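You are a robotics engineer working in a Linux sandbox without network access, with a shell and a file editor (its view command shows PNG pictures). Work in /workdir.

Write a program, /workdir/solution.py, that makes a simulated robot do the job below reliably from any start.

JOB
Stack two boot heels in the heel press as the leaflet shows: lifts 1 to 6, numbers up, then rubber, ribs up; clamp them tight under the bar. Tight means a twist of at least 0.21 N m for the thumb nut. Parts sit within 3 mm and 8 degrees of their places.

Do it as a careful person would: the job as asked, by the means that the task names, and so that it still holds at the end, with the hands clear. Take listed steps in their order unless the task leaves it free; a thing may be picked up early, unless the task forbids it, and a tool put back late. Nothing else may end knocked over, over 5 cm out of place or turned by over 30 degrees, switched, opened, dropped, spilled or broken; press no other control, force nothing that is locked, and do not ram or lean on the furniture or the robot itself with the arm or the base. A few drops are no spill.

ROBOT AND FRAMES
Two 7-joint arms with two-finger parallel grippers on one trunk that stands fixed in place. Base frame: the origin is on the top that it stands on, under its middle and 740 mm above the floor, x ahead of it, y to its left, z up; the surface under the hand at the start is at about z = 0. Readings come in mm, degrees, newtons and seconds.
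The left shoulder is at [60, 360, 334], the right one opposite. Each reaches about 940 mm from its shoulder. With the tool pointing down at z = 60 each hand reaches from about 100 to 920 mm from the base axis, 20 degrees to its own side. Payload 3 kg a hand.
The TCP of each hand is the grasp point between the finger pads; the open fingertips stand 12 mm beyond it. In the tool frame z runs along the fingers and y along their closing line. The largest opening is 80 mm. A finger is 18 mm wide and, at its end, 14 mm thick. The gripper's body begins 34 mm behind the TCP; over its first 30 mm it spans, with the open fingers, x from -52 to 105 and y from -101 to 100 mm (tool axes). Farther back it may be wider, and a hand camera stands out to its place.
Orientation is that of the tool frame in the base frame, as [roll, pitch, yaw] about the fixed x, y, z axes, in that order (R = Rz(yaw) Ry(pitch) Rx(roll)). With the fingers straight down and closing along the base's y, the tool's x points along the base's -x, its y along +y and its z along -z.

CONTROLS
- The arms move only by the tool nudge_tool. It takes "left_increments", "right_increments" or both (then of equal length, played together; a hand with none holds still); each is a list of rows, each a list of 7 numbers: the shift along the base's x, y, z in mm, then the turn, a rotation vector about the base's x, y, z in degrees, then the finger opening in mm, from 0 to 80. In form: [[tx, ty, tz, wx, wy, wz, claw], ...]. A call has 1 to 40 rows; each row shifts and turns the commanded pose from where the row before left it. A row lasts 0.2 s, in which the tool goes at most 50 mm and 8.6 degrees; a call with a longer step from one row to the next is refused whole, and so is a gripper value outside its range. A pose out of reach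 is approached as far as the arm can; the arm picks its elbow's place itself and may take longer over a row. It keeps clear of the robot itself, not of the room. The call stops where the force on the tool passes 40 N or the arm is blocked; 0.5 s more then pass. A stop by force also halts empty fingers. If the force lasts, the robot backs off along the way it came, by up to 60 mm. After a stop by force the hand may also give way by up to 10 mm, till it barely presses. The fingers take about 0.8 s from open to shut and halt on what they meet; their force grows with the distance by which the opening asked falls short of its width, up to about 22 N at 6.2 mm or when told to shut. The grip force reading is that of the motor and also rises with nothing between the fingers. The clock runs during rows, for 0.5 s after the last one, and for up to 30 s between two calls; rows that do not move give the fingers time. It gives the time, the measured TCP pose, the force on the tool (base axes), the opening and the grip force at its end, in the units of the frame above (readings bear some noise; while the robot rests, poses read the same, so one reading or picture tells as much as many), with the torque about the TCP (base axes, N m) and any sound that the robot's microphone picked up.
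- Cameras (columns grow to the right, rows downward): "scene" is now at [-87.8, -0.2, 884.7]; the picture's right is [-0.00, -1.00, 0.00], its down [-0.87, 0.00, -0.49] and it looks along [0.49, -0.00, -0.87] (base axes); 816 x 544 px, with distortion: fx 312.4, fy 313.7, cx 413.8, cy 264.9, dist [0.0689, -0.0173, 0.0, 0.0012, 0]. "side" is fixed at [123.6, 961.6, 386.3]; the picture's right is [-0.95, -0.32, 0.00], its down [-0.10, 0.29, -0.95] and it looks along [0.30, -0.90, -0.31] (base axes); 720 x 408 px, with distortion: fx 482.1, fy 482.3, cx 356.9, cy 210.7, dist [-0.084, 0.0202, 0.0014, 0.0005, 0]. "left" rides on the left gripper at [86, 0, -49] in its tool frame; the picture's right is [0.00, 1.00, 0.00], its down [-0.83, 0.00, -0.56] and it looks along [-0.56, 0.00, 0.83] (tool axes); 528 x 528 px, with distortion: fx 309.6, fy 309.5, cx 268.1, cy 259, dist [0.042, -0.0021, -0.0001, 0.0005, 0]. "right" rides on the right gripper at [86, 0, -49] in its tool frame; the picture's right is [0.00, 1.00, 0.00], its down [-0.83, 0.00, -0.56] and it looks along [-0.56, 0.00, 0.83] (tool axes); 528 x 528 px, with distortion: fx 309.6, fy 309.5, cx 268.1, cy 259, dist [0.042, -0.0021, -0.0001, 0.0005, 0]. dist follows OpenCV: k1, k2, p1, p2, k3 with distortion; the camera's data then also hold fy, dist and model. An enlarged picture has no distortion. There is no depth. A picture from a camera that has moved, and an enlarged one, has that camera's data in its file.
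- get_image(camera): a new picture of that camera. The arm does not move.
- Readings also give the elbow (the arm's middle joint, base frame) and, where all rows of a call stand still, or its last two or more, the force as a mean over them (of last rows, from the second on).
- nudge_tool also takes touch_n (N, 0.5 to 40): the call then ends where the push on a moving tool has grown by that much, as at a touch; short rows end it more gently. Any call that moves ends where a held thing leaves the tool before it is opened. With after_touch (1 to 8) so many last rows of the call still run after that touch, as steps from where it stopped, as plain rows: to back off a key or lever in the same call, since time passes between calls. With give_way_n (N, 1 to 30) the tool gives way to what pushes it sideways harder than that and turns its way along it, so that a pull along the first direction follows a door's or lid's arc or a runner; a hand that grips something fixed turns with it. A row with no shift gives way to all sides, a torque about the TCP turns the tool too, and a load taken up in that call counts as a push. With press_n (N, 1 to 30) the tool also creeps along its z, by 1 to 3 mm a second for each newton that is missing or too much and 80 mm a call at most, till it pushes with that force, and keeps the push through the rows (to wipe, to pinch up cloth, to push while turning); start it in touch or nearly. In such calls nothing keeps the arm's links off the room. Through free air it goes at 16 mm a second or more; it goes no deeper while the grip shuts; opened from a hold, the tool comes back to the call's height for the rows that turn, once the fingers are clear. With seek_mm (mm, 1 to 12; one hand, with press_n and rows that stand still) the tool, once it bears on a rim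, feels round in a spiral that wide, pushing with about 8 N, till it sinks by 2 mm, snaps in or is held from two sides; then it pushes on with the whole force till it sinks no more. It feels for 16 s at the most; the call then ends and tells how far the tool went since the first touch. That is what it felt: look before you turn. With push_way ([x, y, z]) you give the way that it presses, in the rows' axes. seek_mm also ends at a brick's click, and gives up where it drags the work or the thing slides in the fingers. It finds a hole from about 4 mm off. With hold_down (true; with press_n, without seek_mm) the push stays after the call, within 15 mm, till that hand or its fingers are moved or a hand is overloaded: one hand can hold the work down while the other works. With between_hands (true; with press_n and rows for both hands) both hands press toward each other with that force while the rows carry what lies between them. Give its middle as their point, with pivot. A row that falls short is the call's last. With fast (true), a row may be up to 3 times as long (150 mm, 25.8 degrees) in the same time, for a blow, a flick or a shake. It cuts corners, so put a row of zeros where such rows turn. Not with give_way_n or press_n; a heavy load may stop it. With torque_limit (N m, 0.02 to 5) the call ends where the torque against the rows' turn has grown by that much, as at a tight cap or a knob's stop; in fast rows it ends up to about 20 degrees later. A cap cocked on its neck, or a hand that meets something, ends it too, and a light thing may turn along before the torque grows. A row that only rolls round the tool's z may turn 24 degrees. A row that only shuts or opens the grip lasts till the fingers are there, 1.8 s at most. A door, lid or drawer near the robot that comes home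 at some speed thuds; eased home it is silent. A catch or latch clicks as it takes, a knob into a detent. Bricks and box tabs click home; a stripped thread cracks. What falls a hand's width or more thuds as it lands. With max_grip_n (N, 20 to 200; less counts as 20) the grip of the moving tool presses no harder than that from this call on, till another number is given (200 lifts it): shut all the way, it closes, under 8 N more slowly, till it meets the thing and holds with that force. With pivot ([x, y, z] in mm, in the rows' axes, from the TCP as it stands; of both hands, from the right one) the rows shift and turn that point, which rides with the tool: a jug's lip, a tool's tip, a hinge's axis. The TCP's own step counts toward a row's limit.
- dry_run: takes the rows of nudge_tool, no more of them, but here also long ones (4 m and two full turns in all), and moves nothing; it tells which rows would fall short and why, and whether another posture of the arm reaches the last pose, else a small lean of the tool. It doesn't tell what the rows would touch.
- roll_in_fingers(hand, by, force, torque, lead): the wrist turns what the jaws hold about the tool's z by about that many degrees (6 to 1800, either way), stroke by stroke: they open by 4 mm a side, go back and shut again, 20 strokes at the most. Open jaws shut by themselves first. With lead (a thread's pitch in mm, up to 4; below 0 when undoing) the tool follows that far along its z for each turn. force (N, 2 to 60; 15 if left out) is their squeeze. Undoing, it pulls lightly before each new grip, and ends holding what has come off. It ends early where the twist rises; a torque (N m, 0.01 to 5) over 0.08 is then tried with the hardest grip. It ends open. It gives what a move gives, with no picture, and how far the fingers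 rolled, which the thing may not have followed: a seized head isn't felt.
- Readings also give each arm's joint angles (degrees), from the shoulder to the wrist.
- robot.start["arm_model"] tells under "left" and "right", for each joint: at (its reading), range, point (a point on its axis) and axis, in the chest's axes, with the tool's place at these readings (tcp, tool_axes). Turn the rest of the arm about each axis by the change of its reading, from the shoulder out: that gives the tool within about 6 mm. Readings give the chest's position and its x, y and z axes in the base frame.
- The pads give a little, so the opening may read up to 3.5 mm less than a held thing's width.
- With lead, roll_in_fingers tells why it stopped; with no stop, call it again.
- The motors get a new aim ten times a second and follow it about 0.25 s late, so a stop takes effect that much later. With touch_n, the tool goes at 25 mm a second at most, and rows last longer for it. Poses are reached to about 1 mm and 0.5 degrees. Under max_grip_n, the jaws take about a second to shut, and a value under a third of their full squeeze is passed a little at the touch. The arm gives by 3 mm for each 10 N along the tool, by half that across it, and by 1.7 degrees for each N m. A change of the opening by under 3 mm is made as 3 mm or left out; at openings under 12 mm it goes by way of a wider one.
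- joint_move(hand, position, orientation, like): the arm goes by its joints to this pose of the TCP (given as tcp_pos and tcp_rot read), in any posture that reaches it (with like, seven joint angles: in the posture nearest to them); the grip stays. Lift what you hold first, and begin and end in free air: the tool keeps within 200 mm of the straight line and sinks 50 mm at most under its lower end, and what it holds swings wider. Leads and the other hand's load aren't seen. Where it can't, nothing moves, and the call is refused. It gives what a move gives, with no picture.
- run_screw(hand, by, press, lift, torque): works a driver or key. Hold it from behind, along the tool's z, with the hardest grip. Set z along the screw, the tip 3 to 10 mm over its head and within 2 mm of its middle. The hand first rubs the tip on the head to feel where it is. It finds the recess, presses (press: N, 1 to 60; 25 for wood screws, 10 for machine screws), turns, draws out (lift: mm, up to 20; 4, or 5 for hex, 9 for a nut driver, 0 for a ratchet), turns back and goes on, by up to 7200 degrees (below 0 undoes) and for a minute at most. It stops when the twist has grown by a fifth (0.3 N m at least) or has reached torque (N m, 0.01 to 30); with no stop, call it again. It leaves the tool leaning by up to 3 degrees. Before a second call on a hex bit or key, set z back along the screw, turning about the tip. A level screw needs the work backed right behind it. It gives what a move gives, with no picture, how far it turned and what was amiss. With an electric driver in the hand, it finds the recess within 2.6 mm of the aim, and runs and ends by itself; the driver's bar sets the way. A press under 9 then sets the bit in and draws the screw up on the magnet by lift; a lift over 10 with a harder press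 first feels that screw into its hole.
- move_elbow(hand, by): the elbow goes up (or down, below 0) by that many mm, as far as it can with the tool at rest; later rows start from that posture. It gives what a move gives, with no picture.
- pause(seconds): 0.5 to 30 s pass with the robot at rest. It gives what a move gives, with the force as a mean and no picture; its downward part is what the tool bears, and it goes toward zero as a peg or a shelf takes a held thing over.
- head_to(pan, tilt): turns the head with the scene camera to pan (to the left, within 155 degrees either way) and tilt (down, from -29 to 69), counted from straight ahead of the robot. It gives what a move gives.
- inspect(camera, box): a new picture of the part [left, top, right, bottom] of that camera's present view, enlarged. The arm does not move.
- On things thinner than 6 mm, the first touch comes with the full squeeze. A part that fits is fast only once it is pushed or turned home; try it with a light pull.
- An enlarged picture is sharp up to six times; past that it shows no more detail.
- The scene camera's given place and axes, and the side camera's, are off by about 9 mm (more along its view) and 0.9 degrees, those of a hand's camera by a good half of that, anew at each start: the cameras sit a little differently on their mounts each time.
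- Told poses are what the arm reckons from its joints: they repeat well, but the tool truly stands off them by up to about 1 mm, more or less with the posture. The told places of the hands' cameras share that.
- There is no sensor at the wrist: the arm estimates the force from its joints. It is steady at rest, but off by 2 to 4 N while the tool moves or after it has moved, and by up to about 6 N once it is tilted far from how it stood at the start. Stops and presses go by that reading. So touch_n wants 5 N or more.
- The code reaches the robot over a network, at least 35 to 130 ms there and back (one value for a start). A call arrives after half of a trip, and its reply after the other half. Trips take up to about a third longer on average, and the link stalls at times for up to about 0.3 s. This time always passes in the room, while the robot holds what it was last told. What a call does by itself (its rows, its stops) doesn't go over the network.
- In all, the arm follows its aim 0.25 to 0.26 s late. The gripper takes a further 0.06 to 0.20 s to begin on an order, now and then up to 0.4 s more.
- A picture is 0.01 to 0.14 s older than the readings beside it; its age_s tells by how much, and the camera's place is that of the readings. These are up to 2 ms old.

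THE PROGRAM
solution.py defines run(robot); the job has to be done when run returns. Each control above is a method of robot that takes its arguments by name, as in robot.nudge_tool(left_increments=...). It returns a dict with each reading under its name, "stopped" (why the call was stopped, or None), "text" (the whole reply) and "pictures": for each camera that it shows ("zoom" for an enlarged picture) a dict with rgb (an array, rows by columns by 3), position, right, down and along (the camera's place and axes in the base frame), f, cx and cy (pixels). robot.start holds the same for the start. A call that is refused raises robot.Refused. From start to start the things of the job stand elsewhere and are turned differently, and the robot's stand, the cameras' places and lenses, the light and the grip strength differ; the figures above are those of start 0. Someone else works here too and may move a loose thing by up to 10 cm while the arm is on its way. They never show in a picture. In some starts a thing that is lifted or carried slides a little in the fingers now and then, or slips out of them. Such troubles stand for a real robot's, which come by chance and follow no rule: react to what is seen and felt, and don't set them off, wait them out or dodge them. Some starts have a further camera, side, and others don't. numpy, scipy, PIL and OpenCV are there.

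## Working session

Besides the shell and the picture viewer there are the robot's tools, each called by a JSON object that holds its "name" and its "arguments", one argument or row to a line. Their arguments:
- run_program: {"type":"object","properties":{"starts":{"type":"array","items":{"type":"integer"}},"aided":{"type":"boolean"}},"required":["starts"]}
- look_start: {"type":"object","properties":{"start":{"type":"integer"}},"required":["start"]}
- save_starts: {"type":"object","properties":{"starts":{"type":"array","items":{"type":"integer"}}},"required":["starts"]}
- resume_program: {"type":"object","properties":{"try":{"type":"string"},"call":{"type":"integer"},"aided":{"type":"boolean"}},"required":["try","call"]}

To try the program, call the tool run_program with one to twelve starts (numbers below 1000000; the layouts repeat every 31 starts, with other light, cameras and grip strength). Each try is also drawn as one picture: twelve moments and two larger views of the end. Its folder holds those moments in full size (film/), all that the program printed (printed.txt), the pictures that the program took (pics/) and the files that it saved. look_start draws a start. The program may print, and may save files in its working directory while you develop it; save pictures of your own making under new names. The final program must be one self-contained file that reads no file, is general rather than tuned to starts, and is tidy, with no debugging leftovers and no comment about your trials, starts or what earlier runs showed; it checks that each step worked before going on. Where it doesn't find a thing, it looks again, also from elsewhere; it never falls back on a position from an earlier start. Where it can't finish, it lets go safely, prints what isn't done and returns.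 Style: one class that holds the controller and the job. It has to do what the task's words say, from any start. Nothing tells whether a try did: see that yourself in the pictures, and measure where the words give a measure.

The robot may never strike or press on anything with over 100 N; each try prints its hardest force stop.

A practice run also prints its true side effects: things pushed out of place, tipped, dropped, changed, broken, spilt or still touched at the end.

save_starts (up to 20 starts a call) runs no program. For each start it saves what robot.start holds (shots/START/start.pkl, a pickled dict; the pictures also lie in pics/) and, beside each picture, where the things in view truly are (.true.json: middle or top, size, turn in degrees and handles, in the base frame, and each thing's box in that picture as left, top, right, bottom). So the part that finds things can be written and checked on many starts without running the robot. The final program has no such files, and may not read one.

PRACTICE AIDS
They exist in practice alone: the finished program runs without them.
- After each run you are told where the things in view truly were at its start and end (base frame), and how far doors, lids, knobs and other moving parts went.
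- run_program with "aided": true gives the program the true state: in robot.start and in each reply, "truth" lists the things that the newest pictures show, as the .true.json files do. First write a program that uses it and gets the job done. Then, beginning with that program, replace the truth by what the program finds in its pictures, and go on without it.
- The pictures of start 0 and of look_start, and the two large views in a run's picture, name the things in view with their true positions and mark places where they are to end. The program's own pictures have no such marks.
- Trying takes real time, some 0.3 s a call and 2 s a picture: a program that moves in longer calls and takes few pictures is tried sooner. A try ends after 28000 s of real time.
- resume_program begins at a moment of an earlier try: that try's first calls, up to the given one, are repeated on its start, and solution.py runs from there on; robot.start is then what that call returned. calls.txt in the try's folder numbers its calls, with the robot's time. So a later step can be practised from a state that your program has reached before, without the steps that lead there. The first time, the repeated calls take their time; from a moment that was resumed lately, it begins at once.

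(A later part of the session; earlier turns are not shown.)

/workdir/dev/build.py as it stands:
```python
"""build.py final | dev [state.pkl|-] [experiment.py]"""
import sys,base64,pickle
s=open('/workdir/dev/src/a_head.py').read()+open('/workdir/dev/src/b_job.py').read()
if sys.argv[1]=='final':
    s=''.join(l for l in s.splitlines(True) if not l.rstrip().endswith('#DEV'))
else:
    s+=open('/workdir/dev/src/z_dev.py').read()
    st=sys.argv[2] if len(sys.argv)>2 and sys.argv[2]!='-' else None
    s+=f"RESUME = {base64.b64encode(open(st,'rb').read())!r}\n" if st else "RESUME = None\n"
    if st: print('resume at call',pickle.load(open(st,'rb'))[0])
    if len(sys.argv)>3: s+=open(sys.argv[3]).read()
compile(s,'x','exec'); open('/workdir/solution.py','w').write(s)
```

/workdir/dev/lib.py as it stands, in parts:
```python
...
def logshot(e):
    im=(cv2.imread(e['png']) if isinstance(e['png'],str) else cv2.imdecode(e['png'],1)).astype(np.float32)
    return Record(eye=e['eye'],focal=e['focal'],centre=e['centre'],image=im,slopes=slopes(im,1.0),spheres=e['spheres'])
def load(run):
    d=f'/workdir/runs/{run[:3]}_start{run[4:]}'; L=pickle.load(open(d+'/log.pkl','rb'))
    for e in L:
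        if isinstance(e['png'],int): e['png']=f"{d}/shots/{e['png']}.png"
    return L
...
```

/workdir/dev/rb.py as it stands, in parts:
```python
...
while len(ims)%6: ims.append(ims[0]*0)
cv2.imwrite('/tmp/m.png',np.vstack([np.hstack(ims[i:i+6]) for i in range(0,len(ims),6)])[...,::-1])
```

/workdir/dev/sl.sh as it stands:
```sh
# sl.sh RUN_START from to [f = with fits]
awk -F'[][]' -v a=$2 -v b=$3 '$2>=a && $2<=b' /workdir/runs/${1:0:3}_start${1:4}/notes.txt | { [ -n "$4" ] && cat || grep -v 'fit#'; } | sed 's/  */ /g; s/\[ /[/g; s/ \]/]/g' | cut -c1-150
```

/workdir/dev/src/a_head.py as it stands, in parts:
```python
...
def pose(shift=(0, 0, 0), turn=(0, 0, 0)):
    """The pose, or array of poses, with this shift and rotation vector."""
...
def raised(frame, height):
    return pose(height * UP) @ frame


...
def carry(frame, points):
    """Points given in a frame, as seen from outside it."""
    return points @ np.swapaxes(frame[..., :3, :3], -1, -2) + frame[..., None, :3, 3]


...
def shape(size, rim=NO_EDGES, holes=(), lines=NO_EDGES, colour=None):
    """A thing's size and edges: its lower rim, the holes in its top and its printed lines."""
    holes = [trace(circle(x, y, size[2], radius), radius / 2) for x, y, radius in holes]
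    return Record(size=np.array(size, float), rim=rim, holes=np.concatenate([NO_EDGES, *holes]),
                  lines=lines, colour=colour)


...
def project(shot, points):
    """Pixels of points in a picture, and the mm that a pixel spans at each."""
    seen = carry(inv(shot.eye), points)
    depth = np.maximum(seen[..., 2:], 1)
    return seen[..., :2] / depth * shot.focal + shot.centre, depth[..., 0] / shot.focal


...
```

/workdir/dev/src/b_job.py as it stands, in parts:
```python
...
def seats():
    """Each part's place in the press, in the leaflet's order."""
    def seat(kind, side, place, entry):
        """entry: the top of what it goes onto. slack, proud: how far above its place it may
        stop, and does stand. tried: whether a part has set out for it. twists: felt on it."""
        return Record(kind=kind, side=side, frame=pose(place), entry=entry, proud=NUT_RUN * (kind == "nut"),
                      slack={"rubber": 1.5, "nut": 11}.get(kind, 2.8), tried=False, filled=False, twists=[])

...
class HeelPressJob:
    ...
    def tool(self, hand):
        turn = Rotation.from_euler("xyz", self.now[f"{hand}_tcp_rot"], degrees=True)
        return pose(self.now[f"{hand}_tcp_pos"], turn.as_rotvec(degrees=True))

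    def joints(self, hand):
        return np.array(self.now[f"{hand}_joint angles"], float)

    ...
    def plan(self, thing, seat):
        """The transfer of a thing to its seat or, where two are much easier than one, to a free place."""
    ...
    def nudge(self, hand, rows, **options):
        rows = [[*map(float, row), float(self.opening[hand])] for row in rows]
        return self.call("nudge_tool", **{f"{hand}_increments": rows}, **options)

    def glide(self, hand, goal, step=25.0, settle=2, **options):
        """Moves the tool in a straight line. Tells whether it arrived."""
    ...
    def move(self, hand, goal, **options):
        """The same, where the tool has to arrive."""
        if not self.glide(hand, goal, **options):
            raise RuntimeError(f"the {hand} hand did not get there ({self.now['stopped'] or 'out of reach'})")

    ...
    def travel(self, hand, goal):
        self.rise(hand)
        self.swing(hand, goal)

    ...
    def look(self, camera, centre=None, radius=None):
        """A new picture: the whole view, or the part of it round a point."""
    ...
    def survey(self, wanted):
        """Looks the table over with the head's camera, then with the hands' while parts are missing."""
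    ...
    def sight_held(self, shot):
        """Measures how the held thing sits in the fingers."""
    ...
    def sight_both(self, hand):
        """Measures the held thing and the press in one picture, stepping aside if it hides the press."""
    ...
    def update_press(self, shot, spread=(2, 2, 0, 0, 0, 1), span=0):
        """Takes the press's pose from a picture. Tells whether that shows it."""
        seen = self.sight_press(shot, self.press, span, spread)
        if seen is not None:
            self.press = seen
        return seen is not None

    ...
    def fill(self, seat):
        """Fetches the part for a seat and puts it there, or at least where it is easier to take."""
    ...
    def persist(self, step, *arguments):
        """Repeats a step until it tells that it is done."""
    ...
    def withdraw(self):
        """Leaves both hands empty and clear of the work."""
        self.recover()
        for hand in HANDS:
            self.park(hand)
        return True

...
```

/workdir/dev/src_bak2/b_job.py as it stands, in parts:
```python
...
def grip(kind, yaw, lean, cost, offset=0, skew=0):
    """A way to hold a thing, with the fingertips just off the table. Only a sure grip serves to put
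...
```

```bash
cd /workdir/dev; python3 - <<'EOF'
from lib import *
L=load('046_113')
P=[f['frame'] for f in L[118]['fits'] if f['kind']=='press'][0]
ims=[]
for i in (3,5,7,8,120,122,162,163):
    sh=logshot(L[i])
    for side in (1,-1):
        c=carry(P,np.array([[98*side,-6,62.]])); uv,sc=project(sh,c); u,v=uv[0]; r=38/sc[0]
        if not (0<u<sh.image.shape[1] and 0<v<sh.image.shape[0]): continue
        k=300/(2*r); M=np.array([[k,0,150-k*u],[0,k,150-k*v]])
        im=cv2.warpAffine(np.clip(sh.image*1.3,0,255).astype(np.uint8),M,(300,300),flags=cv2.INTER_CUBIC)
        cv2.putText(im,f"{i} {side}",(4,16),0,.5,(255,0,0),1); ims.append(im)
while len(ims)%5: ims.append(np.zeros((300,300,3),np.uint8))
cv2.imwrite('/tmp/m.png',np.vstack([np.hstack(ims[i:i+5]) for i in range(0,len(ims),5)])[...,::-1])
EOF
```

```text
0
```

View /tmp/m.png

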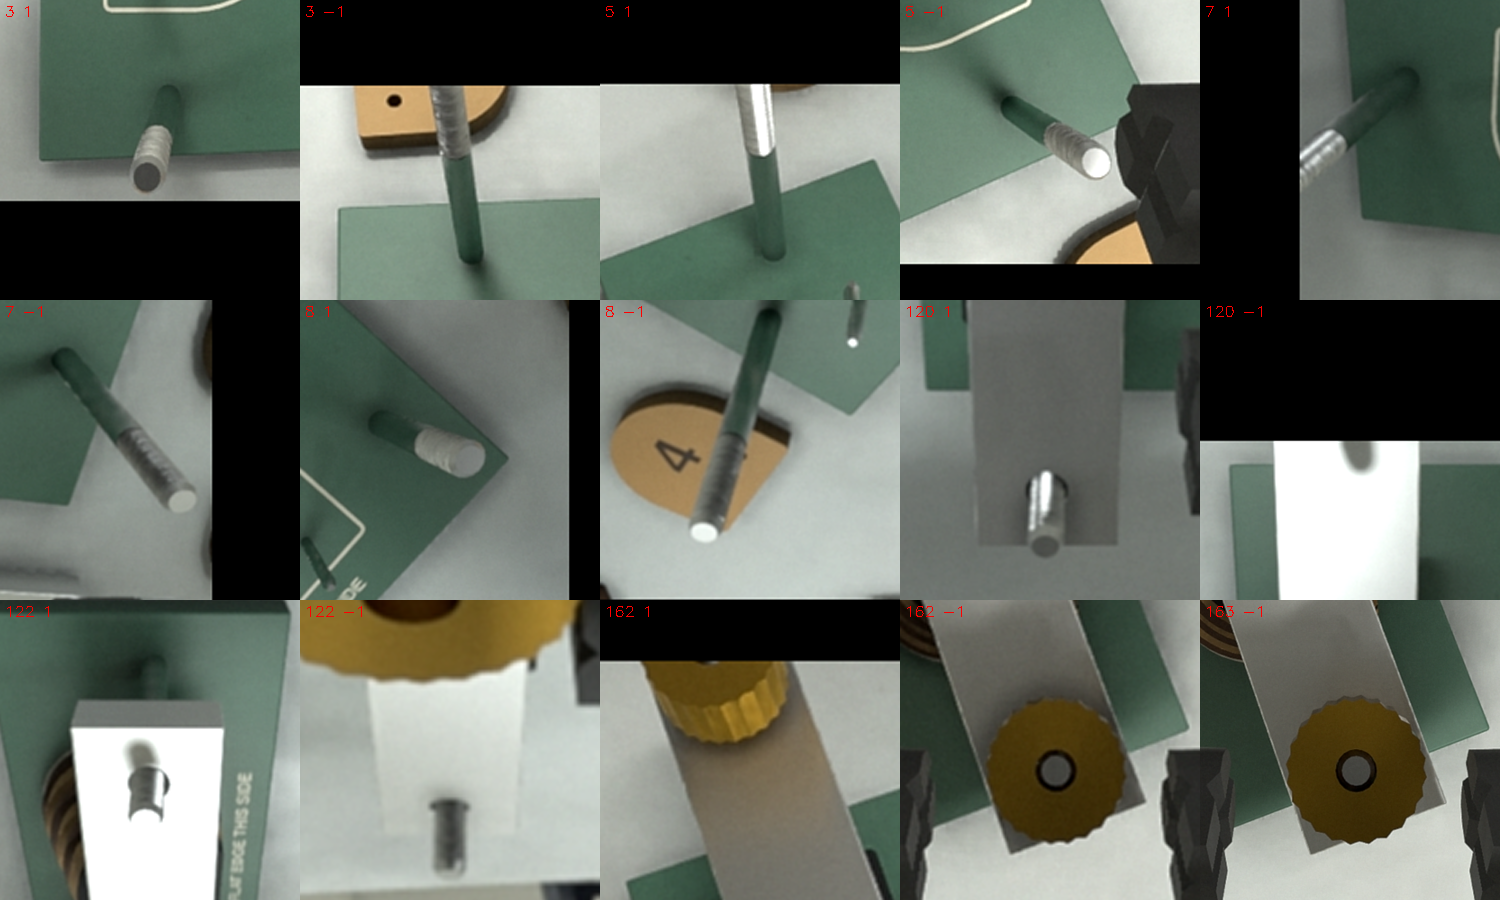

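```bash
cd /workdir; ls -la --time-style=full-iso runs/047_start116 | head; grep -n "checkpoint" runs/046_start113/notes.txt | tail -5; grep -c REFUSED runs/046_start113/notes.txt; sed -n 484,492p runs/046_start113/calls.txt; bash dev/sl.sh 046_113 484 490; head -c 600 shots/5/pics/*scene.true.json; sed -n 140,200p dev/src/a_head.py
```

```text
total 1356
drwxr-xr-x   3 agent agent    4096 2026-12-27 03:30:35.235014314 +0000 .
drwxr-xr-x 104 agent agent    4096 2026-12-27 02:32:16.882847071 +0000 ..
-rw-r--r--   1 agent agent   26300 1970-01-01 00:00:00.000000000 +0000 calls.txt
drwxr-xr-x   2 agent agent    4096 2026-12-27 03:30:35.175014311 +0000 film
-rw-r--r--   1 agent agent 1338050 1970-01-01 00:00:00.000000000 +0000 film.png
-rw-r--r--   1 agent agent    2332 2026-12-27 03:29:43.707011850 +0000 printed.txt
-rw-r--r--   1 agent agent    1427 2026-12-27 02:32:16.888497954 +0000 solution.py
808:[439] checkpoint 13
856:[475] checkpoint 14
904:[510] checkpoint 15
955:[534] checkpoint 16
1048:[600] checkpoint 17
15
484 883.7 s inspect
485 885.6 s nudge_tool
486 887.8 s nudge_tool
487 889.1 s nudge_tool
488 891.7 s nudge_tool
489 893.9 s joint_move
490 897.4 s joint_move
491 898.2 s nudge_tool
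492 898.3 s inspect
[484] nudge l t862 [372.1 22.1 15.8] q [58 29 -7 132 -18 35 -28] F [-0.8 0.5 -0.8] w 33.80 
[485] nudge l t863 [372.1 22.2 15.7] q [58 29 -7 132 -18 35 -28] F [-0.2 0.7 -1.3] w 40.80 
[486] nudge l t864 [372. 22.3 23.5] q [58 28 -7 133 -18 36 -28] F [-1.4 1. -0.8] w 40.80 
[487] nudge l t867 [371.6 22.1 135.2] q [57 11 -5 135 -16 50 -31] F [-2.3 0.9 -1.] w 40.80 
[488] plan bar 0 [380.23 125.62] right 9.72 0 direct [235. 268.] [0. 20. 0.] [32. 0.]
[489] joint l t873 [538. 456.6 227.7] q [-14 3 3 129 -1 58 -34] [5. 0. -5. -0. 0. 0. -0.] F [-0.8 -0.2 0.2] w 40.80 
[490] joint l t876 [298.1 777.9 340.3] q [-78 -12 18 130 0 62 -20] [2. 0. -2. -0. -0. 0. 0.] F [-0.7 -1.1 -0.8] w 40.80 
{"time_s": 0.0, "things": [{"name": "heel press", "centre": [226.0, 108.0, 44.0], "size": [232.0, 96.0, 89.0], "yaw": -119.0, "tilt": 0, "foot_top_z": [0.0, 89.0], "box": [367, 250, 456, 334]}, {"name": "heel lift", "centre": [184.0, 382.0, 4.0], "size": [57.0, 62.0, 7.0], "yaw": -119.0, "tilt": 0, "foot_top_z": [0.0, 7.0], "box": [301, 273, 317, 296]}, {"name": "heel lift", "centre": [415.0, -238.0, 4.0], "size": [57.0, 62.0, 7.0], "yaw": -78.0, "tilt": 0, "foot_top_z": [0.0, 7.0], "box": [541, 247, 566, 270]}, {"name": "heel lift", "centre": [262.0, -65.0, 4.0], "size": [55.0, 59.0, 7.0], "y
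def press_shape():
    """The plate, and both sides of its white outlines, each with the white on its left."""
    lines = []
    for side in (-1, 1):
        middle = (side * HEEL_X, FLAT_EDGE_Y + 31, PLATE_TOP)
        lines.append(trace(heel_outline(59.8, 63.8) + middle, 4))
        lines.append(trace(heel_outline(56.2, 60.2)[::-1] + middle, 4))
    return shape((232, 96, PLATE_TOP), trace(rectangle(231.7, 95.7, 2), 3), lines=np.concatenate(lines))


def leaflet_shape():
    """The frames round the leaflet's pictures, on a page that leans back."""
    rules = [((x, 7, 0), (x, 266, 0)) for x in np.linspace(-201.3, 201.3, 5)]
    rules += [((-201, y, 0), (201, y, 0)) for y in np.linspace(7.2, 266.3, 4)]
    lines = np.concatenate([trace(rule, 18, closed=False) for rule in rules])
    return shape((420, 297, 0), lines=lines @ pose(turn=(LEAFLET_SLOPE, 0, 0))[:3, :3].T)


SHAPES = {kind: heel_shape(level) for level, kind in enumerate(HEEL)} | {
    "bar": shape((228, 34, 12), trace(rectangle(228, 34), 3), [(-STUD_X, 0, 5), (STUD_X, 0, 5)]),
    "nut": shape((30, 30, 14), trace(circle(0, 0, NUT_HUB, 14.6), 1.5), [(0, 0, 4.3)], colour="yellow"),
    "press": press_shape(),
    "leaflet": leaflet_shape(),
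}
TONES = {"brown": (-1.0, 0.35, 0.27), "tan": (-0.3, 0.25, 0.41), "black": (-1.43, 0.0, 0.0),
         "yellow": (-0.45, 0.27, 1.12)}
RIM, CREASE, HOLE, LINE = range(4)


def edges(kind, eye):
    """The edges of a thing that show from a point in its frame, and the sort of each."""
    model = SHAPES[kind]
    top = model.rim.copy()
    top[:, 0, 2] = model.size[2]
    facing = (np.cross(top[:, 1], UP) * (eye - top[:, 0])).sum(1) > 0
    groups = [np.where(facing[:, None, None], model.rim, top), top[facing], model.holes, model.lines]
    return np.concatenate(groups), np.repeat([RIM, CREASE, HOLE, LINE], [len(g) for g in groups])


def askew(thing):
    """Whether some of a part's underside is clearly off the table."""
    return carry(thing.frame, SHAPES[thing.kind].rim[:, 0] * (1, 1, 0))[:, 2].max() > 4


def body(kind, frame):
    """The box round a loose thing."""
    half = SHAPES[kind].size / 2
    return box(half * UP, half, half[0] if kind == "nut" else 2, frame)


# ---------------------------------------------------------------------------- the arms

HANDS = ("left", "right")
OTHER = {"left": "right", "right": "left"}
MIRROR = {"left": np.diag([1.0, -1, 1, 1]), "right": np.eye(4)}
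SHOULDER = (60, -360, 334)
LINKS = [pose((a, 0, 0), (twist, 0, 0)) @ pose((0, 0, d)) for a, twist, d in (
    (0, 0, 0), (0, -90, 0), (0, 90, 316), (82.5, 90, 0), (-82.5, -90, 384), (0, 90, 0), (88, 90, 0))]
TOOL_LENGTH = 207
JOINT_SIGN = np.array([1, 1, 1, -1, 1, -1, 1])
```

```bash
cd /workdir/dev; cat > e20.py <<'EOF'
def EXPERIMENT(job):
    job.persist(job.prepare)
    job.seats = job.seats[-3:]; seat = job.seats[0]
    job.survey("bar")
    def thread(seat, plan):
        hand, way = plan.hand, plan.put
        target = inv(job.press) @ way.low @ inv(plan.grip.tool)
        def tool_for(h, dx=0, dy=0): return raised(job.press @ pose((dx, dy, 0)) @ target, h - target[2, 3]) @ inv(job.held.hold)
        def where(): return (inv(job.press) @ job.tool(hand) @ job.held.hold)[:3, 3] - seat.frame[:3, 3]
        def force(): return np.round(job.press[:3, :3].T @ job.now[hand + "_contact_force"], 1)
        job.travel(hand, way.joints[plan.parking]); job.nudge(hand, np.zeros((1, 6))); job.sight_both(hand)
        job.move(hand, tool_for(99)); shot = job.look(hand); job.sight_held(shot); job.update_press(shot, (1, 1, 0, 0, 0, 0.3))
        job.move(hand, tool_for(93), step=3); job.glide(hand, tool_for(70), step=2, touch_n=7)
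        print("hand", hand, plan.grip.tool[:3, 3], where())
        for dx, dy in [(0, 0)] + [(x, 0) for x in (-.6, -1.2, -1.8, -2.4, .6, 1.2, 1.8, 2.4)] + [(0, y) for y in (-.6, -1.2, -1.8, -2.4, .6, 1.2, 1.8, 2.4)] + [(0, 0)]:
            job.glide(hand, tool_for(68, dx, dy), step=3); a, fa = where(), force()
            job.glide(hand, tool_for(60, dx, dy), step=2)
            print(dx, dy, "up", a, fa, "down", where(), force())
        return True
    job.thread = thread
    while not seat.filled: job.fill(seat)
EOF
python3 build.py dev - e20.py
```

```text
(no output)
```

{"name": "run_program", "arguments": {
  "starts": [113,116]
}}

```text
start 113: the program ran to its end; ended at 276 s after 154 calls; force stops 8, the hardest at 45 N; side effects: none; picture: runs/048_start113/film.png
truly, at the start (base frame, mm): heel press middle [245.0, 299.0, 44.0], turned -97.0 degrees; heel lift middle [135.0, 531.0, 4.0], turned -105.0 degrees; heel lift middle [466.0, 21.0, 4.0], turned -54.0 degrees; heel lift middle [177.0, 120.0, 4.0], turned -80.0 degrees; heel lift middle [328.0, 496.0, 4.0], turned -87.0 degrees; heel lift middle [192.0, 40.0, 4.0], turned -99.0 degrees; heel lift middle [507.0, 503.0, 4.0], turned -89.0 degrees; heel lift middle [357.0, 100.0, 4.0], turned -89.0 degrees; heel lift middle [249.0, 472.0, 4.0], turned -93.0 degrees; heel lift middle [449.0, 235.0, 4.0], turned -100.0 degrees; heel lift middle [256.0, 587.0, 4.0], turned -52.0 degrees; heel lift middle [414.0, 494.0, 4.0], turned -85.0 degrees; heel lift middle [440.0, 131.0, 4.0], turned -78.0 degrees; rubber top piece middle [440.0, 389.0, 3.0], turned -111.0 degrees; rubber top piece middle [341.0, 9.0, 3.0], turned -75.0 degrees; clamp bar middle [355.0, 308.0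, 6.0], turned -95.0 degrees
truly, at the end (base frame, mm): heel press middle [245.0, 299.0, 44.0], turned -97.0 degrees; heel lift middle [135.0, 531.0, 4.0], turned -105.0 degrees; heel lift middle [466.0, 21.0, 4.0], turned -54.0 degrees; heel lift middle [177.0, 120.0, 4.0], turned -80.0 degrees; heel lift middle [328.0, 496.0, 4.0], turned -87.0 degrees; heel lift middle [192.0, 40.0, 4.0], turned -99.0 degrees; heel lift middle [507.0, 503.0, 4.0], turned -89.0 degrees; heel lift middle [357.0, 100.0, 4.0], turned -89.0 degrees; heel lift middle [249.0, 472.0, 4.0], turned -93.0 degrees; heel lift middle [449.0, 235.0, 4.0], turned -100.0 degrees; heel lift middle [256.0, 587.0, 4.0], turned -52.0 degrees; heel lift middle [414.0, 494.0, 4.0], turned -85.0 degrees; heel lift middle [440.0, 131.0, 4.0], turned -78.0 degrees; rubber top piece middle [440.0, 389.0, 3.0], turned -111.0 degrees; rubber top piece middle [341.0, 9.0, 3.0], turned -75.0 degrees; clamp bar middle [239.0, 300.0, 66.0], turned -97.0 degrees
hand right [32.    0.   15.65] [-0.54  0.47 27.78]
0 0 up [-2.22  0.43 27.33] [ 9.8 -0.6 36.4] down [-2.42  0.24 27.17] [ 0.7 -1.   1.9]
-0.6 0 up [-3.09  0.28 27.28] [11.8 -2.2 35.5] down [-3.   -0.01 21.39] [1.  0.4 2.4]
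-1.2 0 up [-4.    0.22 21.3 ] [ 4.9 -1.5 24.4] down [-4.2   0.27 20.88] [ 0.2 -0.1 -0.2]
-1.8 0 up [-4.23  0.27 20.93] [ 5.4 -3.  23.8] down [-4.39  0.15 20.58] [ 1.  -1.1 -1.4]
-2.4 0 up [-4.71  0.07 20.53] [ 4.3 -2.5 21.4] down [-4.56  0.13 19.52] [ 3.  -1.7  2.8]
0.6 0 up [-4.05  0.19 19.69] [-3.9 -1.5 17.9] down [-3.02  0.1  17.77] [ 2.3 -1.2 -0.2]
1.2 0 up [-2.86  0.04 17.78] [-1.1 -1.  16.6] down [-2.07 -0.01 17.33] [1.1 0.6 0.2]
1.8 0 up [-2.21  0.07 17.29] [-2.4 -0.1 16.2] down [-2.03  0.33 16.37] [0.8 0.6 0.5]
2.4 0 up [ 2.13 -0.59  7.22] [-3.7 -0.8 -1.8] down [ 1.99 -0.39  0.54] [-3.6 -0.6  1.4]
0 -0.6 up [ 0.93 -0.79  7.98] [ 0.6 -0.1 -2.6] down [ 0.91 -0.74 -0.42] [ 1.9 -1.2 -1.6]
0 -1.2 up [ 0.58 -1.18  7.28] [ 0.5 -1.2 -2.3] down [ 1.28 -1.39 -0.37] [ 0.5  0.6 -0.3]
0 -1.8 up [ 1.37 -1.08  8.08] [ 1.7  2.7 -2.7] down [ 1.13 -1.    0.33] [0.7 2.6 0.6]
0 -2.4 up [ 1.4  -1.08  6.92] [ 0.6  3.9 -4.2] down [ 1.27 -1.29 -0.07] [0.5 3.  1.7]
0 0.6 up [1.07 0.33 7.88] [-1.1 -1.6 -1.8] down [ 1.08  0.23 -0.42] [ 0.8 -0.4 -0.5]
0 1.2 up [0.77 0.29 7.98] [ 0.6 -0.7 -2.6] down [0.85 0.56 0.08] [1.2 0.4 0.3]
0 1.8 up [1.23 0.72 8.18] [ 2.2 -2.8 -0.8] down [ 0.74  0.9  -0.08] [ 0.8 -3.6  0.6]
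0 2.4 up [1.01 0.94 7.38] [ 0.6 -5.2 -2.8] down [0.85 0.81 1.22] [-0.1 -4.7  1.2]
0 0 up [ 0.49 -0.65  8.38] [-0.5  1.5 -2.2] down [ 0.58 -0.54  0.08] [ 1.2 -0.5  1.1]
placed 1
calls 154 pictures 26 real 181 cpu 34 MB 299

start 116: the program ran to its end; ended at 96 s after 49 calls; force stops 0; side effects: heel bar is still touched; picture: runs/048_start116/film.png
truly, at the start (base frame, mm): heel press middle [227.0, 115.0, 44.0], turned -93.0 degrees; heel lift middle [229.0, 368.0, 4.0], turned -110.0 degrees; heel lift middle [408.0, -237.0, 4.0], turned -85.0 degrees; heel lift middle [196.0, -66.0, 4.0], turned -59.0 degrees; heel lift middle [337.0, 291.0, 4.0], turned -121.0 degrees; heel lift middle [127.0, -174.0, 4.0], turned -66.0 degrees; heel lift middle [483.0, 383.0, 4.0], turned -111.0 degrees; heel lift middle [326.0, -71.0, 4.0], turned -76.0 degrees; heel lift middle [235.0, 279.0, 4.0], turned -91.0 degrees; heel lift middle [478.0, 5.0, 4.0], turned -113.0 degrees; heel lift middle [338.0, 418.0, 4.0], turned -81.0 degrees; heel lift middle [442.0, 266.0, 4.0], turned -59.0 degrees; heel lift middle [403.0, -155.0, 4.0], turned -108.0 degrees; rubber top piece middle [476.0, 192.0, 3.0], turned -101.0 degrees; rubber top piece middle [228.0, -205.0, 3.0], turned -87.0 degrees; clamp bar middle [371.0, 91.0, 6.0], turned -95.0 degrees
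truly, at the end (base frame, mm): heel press middle [227.0, 115.0, 44.0], turned -93.0 degrees; heel lift middle [229.0, 368.0, 4.0], turned -110.0 degrees; heel lift middle [408.0, -237.0, 4.0], turned -85.0 degrees; heel lift middle [196.0, -66.0, 4.0], turned -59.0 degrees; heel lift middle [337.0, 291.0, 4.0], turned -121.0 degrees; heel lift middle [127.0, -174.0, 4.0], turned -66.0 degrees; heel lift middle [483.0, 383.0, 4.0], turned -111.0 degrees; heel lift middle [326.0, -71.0, 4.0], turned -76.0 degrees; heel lift middle [235.0, 279.0, 4.0], turned -91.0 degrees; heel lift middle [478.0, 5.0, 4.0], turned -113.0 degrees; heel lift middle [338.0, 418.0, 4.0], turned -81.0 degrees; heel lift middle [442.0, 266.0, 4.0], turned -59.0 degrees; heel lift middle [403.0, -155.0, 4.0], turned -108.0 degrees; rubber top piece middle [476.0, 192.0, 3.0], turned -101.0 degrees; rubber top piece middle [228.0, -205.0, 3.0], turned -87.0 degrees; clamp bar middle [385.0, 64.0, 6.0], turned -93.0 degrees
Traceback (most recent call last):
  File "solution.py", line 1811, in run
    (EXPERIMENT or HeelPressJob.run)(job)
    ~~~~~~~~~~~~~~~~~~~~~~~~~~~~~~~~^^^^^
  File "solution.py", line 1840, in EXPERIMENT
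    while not seat.filled: job.fill(seat)
                           ~~~~~~~~^^^^^^
  File "solution.py", line 1585, in fill
    frame, overturned = self.approach(thing, plan)
                        ~~~~~~~~~~~~~^^^^^^^^^^^^^
  File "solution.py", line 1359, in approach
    raise RuntimeError(f"a finger met something beside the {thing.kind}")
RuntimeError: a finger met something beside the bar

calls 49 pictures 19 real 64 cpu 19 MB 245
```

```bash
cd /workdir/dev; cat > e20.py <<'EOF'
def EXPERIMENT(job):
    job.persist(job.prepare)
    job.seats = job.seats[-3:]; seat = job.seats[0]
    job.survey("bar")
    first = job.thread
    def thread(seat, plan):
        first(seat, plan)
        hand = plan.hand; R = job.press[:3, :3]; base = job.tool(hand)
        def tool_for(h, dx=0, dy=0): return pose(R @ (dx, dy, h)) @ base
        def where(): return (inv(job.press) @ job.tool(hand) @ job.held.hold)[:3, 3] - seat.frame[:3, 3]
        def force(): return np.round(R.T @ job.now[hand + "_contact_force"], 1)
        print("hand", hand, plan.grip.tool[:3, 3], where(), force())
        for dx, dy in [(0, 0)] + [(x, 0) for x in (-1, -2, -3, 0, 1, 2, 3, 0)] + [(0, y) for y in (-1.5, -3, 1.5, 3)] + [(0, 0)]:
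            job.glide(hand, tool_for(7, dx, dy), step=3); a, fa = where(), force()
            job.glide(hand, tool_for(-3.5, dx, dy), step=2); w, f = where(), force()
            print(dx, dy, "up", a.round(1), fa, "down", w.round(1), f, "rest z", round(w[2] - 0.3 * (f[2] - fa[2]) * 0, 1))
        return True
    job.thread = thread
    job.persist(job.build, 1)
    job.withdraw()
EOF
python3 build.py dev - e20.py
```

```text
(no output)
```

{"name": "run_program", "arguments": {
  "starts": [113,109,119]
}}

```text
start 113: the program ran to its end; ended at 273 s after 147 calls; force stops 0; side effects: none; picture: runs/049_start113/film.png
truly, at the start (base frame, mm): heel press middle [245.0, 299.0, 44.0], turned -97.0 degrees; heel lift middle [135.0, 531.0, 4.0], turned -105.0 degrees; heel lift middle [466.0, 21.0, 4.0], turned -54.0 degrees; heel lift middle [177.0, 120.0, 4.0], turned -80.0 degrees; heel lift middle [328.0, 496.0, 4.0], turned -87.0 degrees; heel lift middle [192.0, 40.0, 4.0], turned -99.0 degrees; heel lift middle [507.0, 503.0, 4.0], turned -89.0 degrees; heel lift middle [357.0, 100.0, 4.0], turned -89.0 degrees; heel lift middle [249.0, 472.0, 4.0], turned -93.0 degrees; heel lift middle [449.0, 235.0, 4.0], turned -100.0 degrees; heel lift middle [256.0, 587.0, 4.0], turned -52.0 degrees; heel lift middle [414.0, 494.0, 4.0], turned -85.0 degrees; heel lift middle [440.0, 131.0, 4.0], turned -78.0 degrees; rubber top piece middle [440.0, 389.0, 3.0], turned -111.0 degrees; rubber top piece middle [341.0, 9.0, 3.0], turned -75.0 degrees; clamp bar middle [355.0, 308.0, 6.0], turned -95.0 degrees
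truly, at the end (base frame, mm): heel press middle [245.0, 299.0, 44.0], turned -97.0 degrees; heel lift middle [135.0, 531.0, 4.0], turned -105.0 degrees; heel lift middle [466.0, 21.0, 4.0], turned -54.0 degrees; heel lift middle [177.0, 120.0, 4.0], turned -80.0 degrees; heel lift middle [328.0, 496.0, 4.0], turned -87.0 degrees; heel lift middle [192.0, 40.0, 4.0], turned -99.0 degrees; heel lift middle [507.0, 503.0, 4.0], turned -89.0 degrees; heel lift middle [357.0, 100.0, 4.0], turned -89.0 degrees; heel lift middle [249.0, 472.0, 4.0], turned -93.0 degrees; heel lift middle [449.0, 235.0, 4.0], turned -100.0 degrees; heel lift middle [256.0, 587.0, 4.0], turned -52.0 degrees; heel lift middle [414.0, 494.0, 4.0], turned -85.0 degrees; heel lift middle [440.0, 131.0, 4.0], turned -78.0 degrees; rubber top piece middle [440.0, 389.0, 3.0], turned -111.0 degrees; rubber top piece middle [341.0, 9.0, 3.0], turned -75.0 degrees; clamp bar middle [240.0, 301.0, 69.0], turned -97.0 degrees
hand right [32.    0.   15.65] [0.07 0.44 1.79] [ 1.2 -1.7  0.1]
0 0 up [ 0.1 -0.1  8.9] [ 2.2 -0.7 -2.5] down [-0.   0.   1.9] [ 6.  -1.6  7.6] rest z 1.9
-1 0 up [0.3 0.3 7.8] [ 3.8  1.  -3.1] down [0.1 0.6 1.8] [ 8.4 -0.1  7.5] rest z 1.8
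-2 0 up [0.1 0.4 7.4] [ 6.5 -0.4 -2.3] down [-0.   0.3  1.7] [12.  -2.7  8.1] rest z 1.7
-3 0 up [0.1 0.3 6.3] [ 9.9 -1.7 -3.1] down [-0.1  0.4  1.9] [14.8 -1.9  9.5] rest z 1.9
0 0 up [0.  0.1 2.4] [ 9.1 -1.4 -2.7] down [-0.2  0.4  1.8] [12.2 -1.4  4.3] rest z 1.8
1 0 up [-0.1  0.1  9.3] [ 6.2 -1.8 -3.6] down [-0.3  0.6  1.7] [ 7.6 -0.3  2.5] rest z 1.7
2 0 up [-0.4  0.6 10.7] [ 1.8 -0.7 -3.3] down [-0.5  0.4  1.7] [ 1.5 -0.7  6.4] rest z 1.7
3 0 up [1.8 0.7 5.8] [-6.8 -2.1 -3. ] down [1.9 0.1 1.9] [ 3.9 -3.  12.3] rest z 1.9
0 0 up [0.4 0.6 6.6] [ 2.1 -1.9 -2.1] down [-0.2  0.7  1.5] [ 7.8 -0.8 12.5] rest z 1.5
0 -1.5 up [ 0.6 -0.8  5.7] [ 1.9  0.2 -2.8] down [-0.2 -1.1  0.8] [ 7.  -0.2 12.7] rest z 0.8
0 -3 up [ 1.1 -1.4  5. ] [ 2.   3.7 -3.6] down [ 0.2 -1.3  1.8] [ 6.3  3.2 12.3] rest z 1.8
0 1.5 up [0.8 0.6 4.5] [ 0.7 -3.9 -2.5] down [-0.3  0.7  2. ] [ 5.4 -6.5  6.5] rest z 2.0
0 3 up [0.2 1.1 7.9] [ 2.7 -6.7 -3.3] down [-0.2  1.1  2.1] [ 3.  -9.2  6.7] rest z 2.1
0 0 up [-0.1  1.   3.7] [ 0.6 -5.9 -3. ] down [-0.2  1.2  1.8] [ 4.7 -6.2  4.3] rest z 1.8
placed 1
calls 147 pictures 27 real 172 cpu 34 MB 296

start 109: the program ran to its end; ended at 199 s after 112 calls; force stops 0; side effects: none; picture: runs/049_start109/film.png
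truly, at the start (base frame, mm): heel press middle [257.0, 98.0, 44.0], turned -83.0 degrees; heel lift middle [213.0, 363.0, 4.0], turned -64.0 degrees; heel lift middle [350.0, -252.0, 4.0], turned -68.0 degrees; heel lift middle [161.0, -94.0, 4.0], turned -79.0 degrees; heel lift middle [353.0, 281.0, 4.0], turned -92.0 degrees; heel lift middle [222.0, -174.0, 4.0], turned -102.0 degrees; heel lift middle [434.0, 347.0, 4.0], turned -90.0 degrees; heel lift middle [284.0, -77.0, 4.0], turned -93.0 degrees; heel lift middle [133.0, 224.0, 4.0], turned -110.0 degrees; heel lift middle [464.0, 12.0, 4.0], turned -89.0 degrees; heel lift middle [327.0, 354.0, 4.0], turned -99.0 degrees; heel lift middle [462.0, 254.0, 4.0], turned -122.0 degrees; heel lift middle [445.0, -58.0, 4.0], turned -105.0 degrees; rubber top piece middle [463.0, 176.0, 3.0], turned -93.0 degrees; rubber top piece middle [373.0, -90.0, 3.0], turned -87.0 degrees; clamp bar middle [371.0, 102.0, 6.0], turned -86.0 degrees
truly, at the end (base frame, mm): heel press middle [259.0, 98.0, 44.0], turned -82.0 degrees; heel lift middle [213.0, 363.0, 4.0], turned -64.0 degrees; heel lift middle [350.0, -252.0, 4.0], turned -68.0 degrees; heel lift middle [161.0, -94.0, 4.0], turned -79.0 degrees; heel lift middle [353.0, 281.0, 4.0], turned -92.0 degrees; heel lift middle [222.0, -174.0, 4.0], turned -102.0 degrees; heel lift middle [434.0, 347.0, 4.0], turned -90.0 degrees; heel lift middle [284.0, -77.0, 4.0], turned -93.0 degrees; heel lift middle [133.0, 224.0, 4.0], turned -110.0 degrees; heel lift middle [464.0, 12.0, 4.0], turned -89.0 degrees; heel lift middle [327.0, 354.0, 4.0], turned -99.0 degrees; heel lift middle [462.0, 254.0, 4.0], turned -122.0 degrees; heel lift middle [445.0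, -58.0, 4.0], turned -105.0 degrees; rubber top piece middle [463.0, 176.0, 3.0], turned -93.0 degrees; rubber top piece middle [373.0, -90.0, 3.0], turned -87.0 degrees; clamp bar middle [254.0, 98.0, 69.0], turned -82.0 degrees
hand right [-4.    0.   15.65] [ 0.65 -0.01  0.02] [ 0.8 -0.  -1. ]
0 0 up [ 0.9 -0.   6.5] [-0.5 -0.  -2.3] down [ 0.3 -0.2 -0.3] [ 2.4 -1.4  9.1] rest z -0.3
-1 0 up [ 0.1 -0.3  6.4] [-0.2 -0.6 -2.4] down [-0.6  0.1 -0.5] [ 3.6 -1.5  9.4] rest z -0.5
-2 0 up [-0.6 -0.5  5.6] [-0.2  0.1 -1.7] down [-0.9  0.7  1.7] [ 8.9 -3.7 17. ] rest z 1.7
-3 0 up [-0.9  0.3  1.7] [7.9 0.4 3.7] down [-0.9  0.3  1.7] [15.3 -1.1 17.1] rest z 1.7
0 0 up [-0.9  0.3  1.7] [6.3 1.5 1.9] down [-0.9  0.3  1.7] [ 5.9 -0.9 13.6] rest z 1.7
1 0 up [ 0.8 -0.8  1.3] [-1.9  1.8 -1.6] down [ 0.6 -0.8  0.4] [ 0.8 -2.6  9.3] rest z 0.4
2 0 up [ 0.9 -0.8  2.3] [-8.4 -0.4 -4.1] down [ 1.  -0.6 -0.2] [-10.2  -1.3   2.2] rest z -0.2
3 0 up [ 4.4 -0.7  6.3] [-8.   0.6 -5.4] down [4.3 0.  1.4] [-2.6 -2.5 10.4] rest z 1.4
0 0 up [ 3.4 -0.6  1.7] [ 0.9 -2.  -1.6] down [2.5 0.2 0.3] [ 9.7 -6.  11.6] rest z 0.3
0 -1.5 up [ 2.4 -0.3  1.4] [ 7.  0. -4.] down [ 2.2 -0.2  0.6] [14.7 -1.3  9.6] rest z 0.6
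0 -3 up [ 0.7 -2.9  2.5] [10.2  4.6 -3.8] down [ 0.7 -3.   0.2] [12.9  2.8  5. ] rest z 0.2
0 1.5 up [ 0.1 -1.2  6.5] [ 7.3 -2.3 -3.8] down [-0.1 -0.9  1.5] [13.5 -3.  10.3] rest z 1.5
0 3 up [-0.3 -0.7  1.7] [ 7.2 -9.5 -2.8] down [-1.   0.1  1.6] [  9.  -17.4  10.4] rest z 1.6
0 0 up [-0.7  2.   3. ] [ -0.  -10.6  -1.8] down [-0.7  2.1  1.6] [ 3.7 -7.7  9.1] rest z 1.6
placed 1
calls 112 pictures 23 real 131 cpu 20 MB 241

start 119: the program ran to its end; ended at 198 s after 112 calls; force stops 0; side effects: none; picture: runs/049_start119/film.png
truly, at the start (base frame, mm): heel press middle [240.0, 107.0, 44.0], turned -80.0 degrees; heel lift middle [209.0, 376.0, 4.0], turned -116.0 degrees; heel lift middle [529.0, -99.0, 4.0], turned -78.0 degrees; heel lift middle [157.0, -79.0, 4.0], turned -76.0 degrees; heel lift middle [345.0, 286.0, 4.0], turned -93.0 degrees; heel lift middle [118.0, -174.0, 4.0], turned -114.0 degrees; heel lift middle [485.0, 395.0, 4.0], turned -83.0 degrees; heel lift middle [251.0, -124.0, 4.0], turned -114.0 degrees; heel lift middle [206.0, 286.0, 4.0], turned -81.0 degrees; heel lift middle [490.0, 32.0, 4.0], turned -94.0 degrees; heel lift middle [388.0, 365.0, 4.0], turned -89.0 degrees; heel lift middle [458.0, 288.0, 4.0], turned -116.0 degrees; heel lift middle [365.0, -80.0, 4.0], turned -107.0 degrees; rubber top piece middle [449.0, 178.0, 3.0], turned -92.0 degrees; rubber top piece middle [433.0, -184.0, 3.0], turned -129.0 degrees; clamp bar middle [360.0, 104.0, 6.0], turned -89.0 degrees
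truly, at the end (base frame, mm): heel press middle [241.0, 106.0, 44.0], turned -80.0 degrees; heel lift middle [209.0, 376.0, 4.0], turned -116.0 degrees; heel lift middle [529.0, -99.0, 4.0], turned -78.0 degrees; heel lift middle [157.0, -79.0, 4.0], turned -76.0 degrees; heel lift middle [345.0, 286.0, 4.0], turned -93.0 degrees; heel lift middle [118.0, -174.0, 4.0], turned -114.0 degrees; heel lift middle [485.0, 395.0, 4.0], turned -83.0 degrees; heel lift middle [251.0, -124.0, 4.0], turned -114.0 degrees; heel lift middle [206.0, 286.0, 4.0], turned -81.0 degrees; heel lift middle [490.0, 32.0, 4.0], turned -94.0 degrees; heel lift middle [388.0, 365.0, 4.0], turned -89.0 degrees; heel lift middle [458.0, 288.0, 4.0], turned -116.0 degrees; heel lift middle [365.0, -80.0, 4.0], turned -107.0 degrees; rubber top piece middle [449.0, 178.0, 3.0], turned -92.0 degrees; rubber top piece middle [433.0, -184.0, 3.0], turned -129.0 degrees; clamp bar middle [236.0, 106.0, 69.0], turned -80.0 degrees
hand right [-4.    0.   15.65] [-0.02  0.05  0.13] [ 0.2 -1.5 -1. ]
0 0 up [ 0.5 -0.   7.2] [ 0.6 -1.2 -3.6] down [-0.4 -0.  -0.3] [ 4.  -2.8  8.8] rest z -0.3
-1 0 up [-0.6  0.6  6.5] [ 1.2 -0.2 -2.7] down [-0.6  0.5 -0.5] [ 5.6 -3.1 10.4] rest z -0.5
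-2 0 up [-0.7  0.5  6.1] [ 5.2 -0.9 -1.9] down [-0.9  0.3  1.6] [11.8 -4.6 17.1] rest z 1.6
-3 0 up [-1.   0.3  1.6] [12.2 -1.3  5.2] down [-1.6  0.5  1. ] [20.2 -5.4 19.7] rest z 1.0
0 0 up [-1.7  0.1  1.3] [ 6.6 -0.2 -1.8] down [-1.7 -0.1  0.9] [ 9.3 -1.2  9.5] rest z 0.9
1 0 up [ 0.2 -0.4  3.1] [-0.2 -0.2 -2.6] down [-0.6 -0.2 -0.4] [ 0.3 -0.6  5.1] rest z -0.4
2 0 up [ 0.4 -1.   6.7] [-2.7  0.6 -4. ] down [ 0.4 -0.6  0.8] [ 2.5 -2.1 10.3] rest z 0.8
3 0 up [ 1.3 -0.6  2.8] [-8.7 -0.2 -5.4] down [ 0.8 -0.2  0.9] [-6.5 -2.1  6.6] rest z 0.9
0 0 up [ 2.  -0.3  2.9] [-9.  -1.2 -4.9] down [1.9 0.2 1. ] [ 2.5 -4.3 11.3] rest z 1.0
0 -1.5 up [ 1.  -0.7  2.6] [ 2.2 -0.6 -1.8] down [-0.1 -1.  -0.5] [3.4 0.9 6.5] rest z -0.5
0 -3 up [ 0.5 -1.1  5.9] [ 0.6  5.7 -4. ] down [ 0.3 -1.1  0.7] [ 6.2  3.5 12. ] rest z 0.7
0 1.5 up [-0.2 -0.1  1.8] [ 3.9 -0.9 -1.2] down [-0.1  0.2  1. ] [ 6.1 -5.1 10.5] rest z 1.0
0 3 up [-0.1  0.9  1.6] [ 3.1 -9.  -3.2] down [-0.3  1.1  0.9] [  7.2 -15.8   9.6] rest z 0.9
0 0 up [0.1 1.  2.9] [  0.5 -10.1  -3.7] down [-0.4  0.9  0.9] [ 3.8 -9.7  7.2] rest z 0.9
placed 1
calls 112 pictures 23 real 129 cpu 20 MB 247
```

```bash
cd /workdir/dev; cat > e20.py <<'EOF'
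def EXPERIMENT(job):
    job.persist(job.prepare)
    job.seats = job.seats[-3:]; seat = job.seats[0]
    job.survey("bar")
    first = job.thread
    def thread(seat, plan):
        first(seat, plan)
        hand = plan.hand; R = job.press[:3, :3]
        def where(): return ((inv(job.press) @ job.tool(hand) @ job.held.hold)[:3, 3] - seat.frame[:3, 3]).round(1)
        def force(): return np.round(R.T @ job.now[hand + "_contact_force"], 0)
        def rub(axis, amp, n):
            steps = [amp / 3 * s for s in [0, 0] + [1] * 3 + [0] + [-1] * 6 + [0] + [1] * 3 + [0]]
            job.nudge(hand, [np.r_[s * R[:, axis], 0, 0, 0] for s in steps], press_n=n, push_way=[0, 0, -1]); job.aim[hand] = job.tool(hand)
            return f"{where()} {force()} {job.now['stopped'] or ''}"
        print("hand", hand, plan.grip.tool[:3, 3], where(), force())
        print("first", rub(0, 3, 6), rub(1, 3, 6))
        for k, a in enumerate(np.radians([180, 0, 90, 270, 45, 135, 225, 315])):
            base = job.tool(hand); d = 2.5 * np.array([np.cos(a), np.sin(a)])
            def tool_for(h, dx=0, dy=0): return pose(R @ (dx, dy, h)) @ base
            job.glide(hand, tool_for(12), step=3); job.glide(hand, tool_for(12, *d), step=3)
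            job.glide(hand, tool_for(-1.5, *d), step=2); w = f"{where()} {force()}"
            job.glide(hand, tool_for(-1.5), step=2); w += f" back {where()}"
            print(round(np.degrees(a)), w, "|", rub(0, 3, 6), "|", rub(1, 3, 6))
        return True
    job.thread = thread
    job.persist(job.build, 1)
    job.withdraw()
EOF
python3 build.py dev - e20.py
```

```text
(no output)
```

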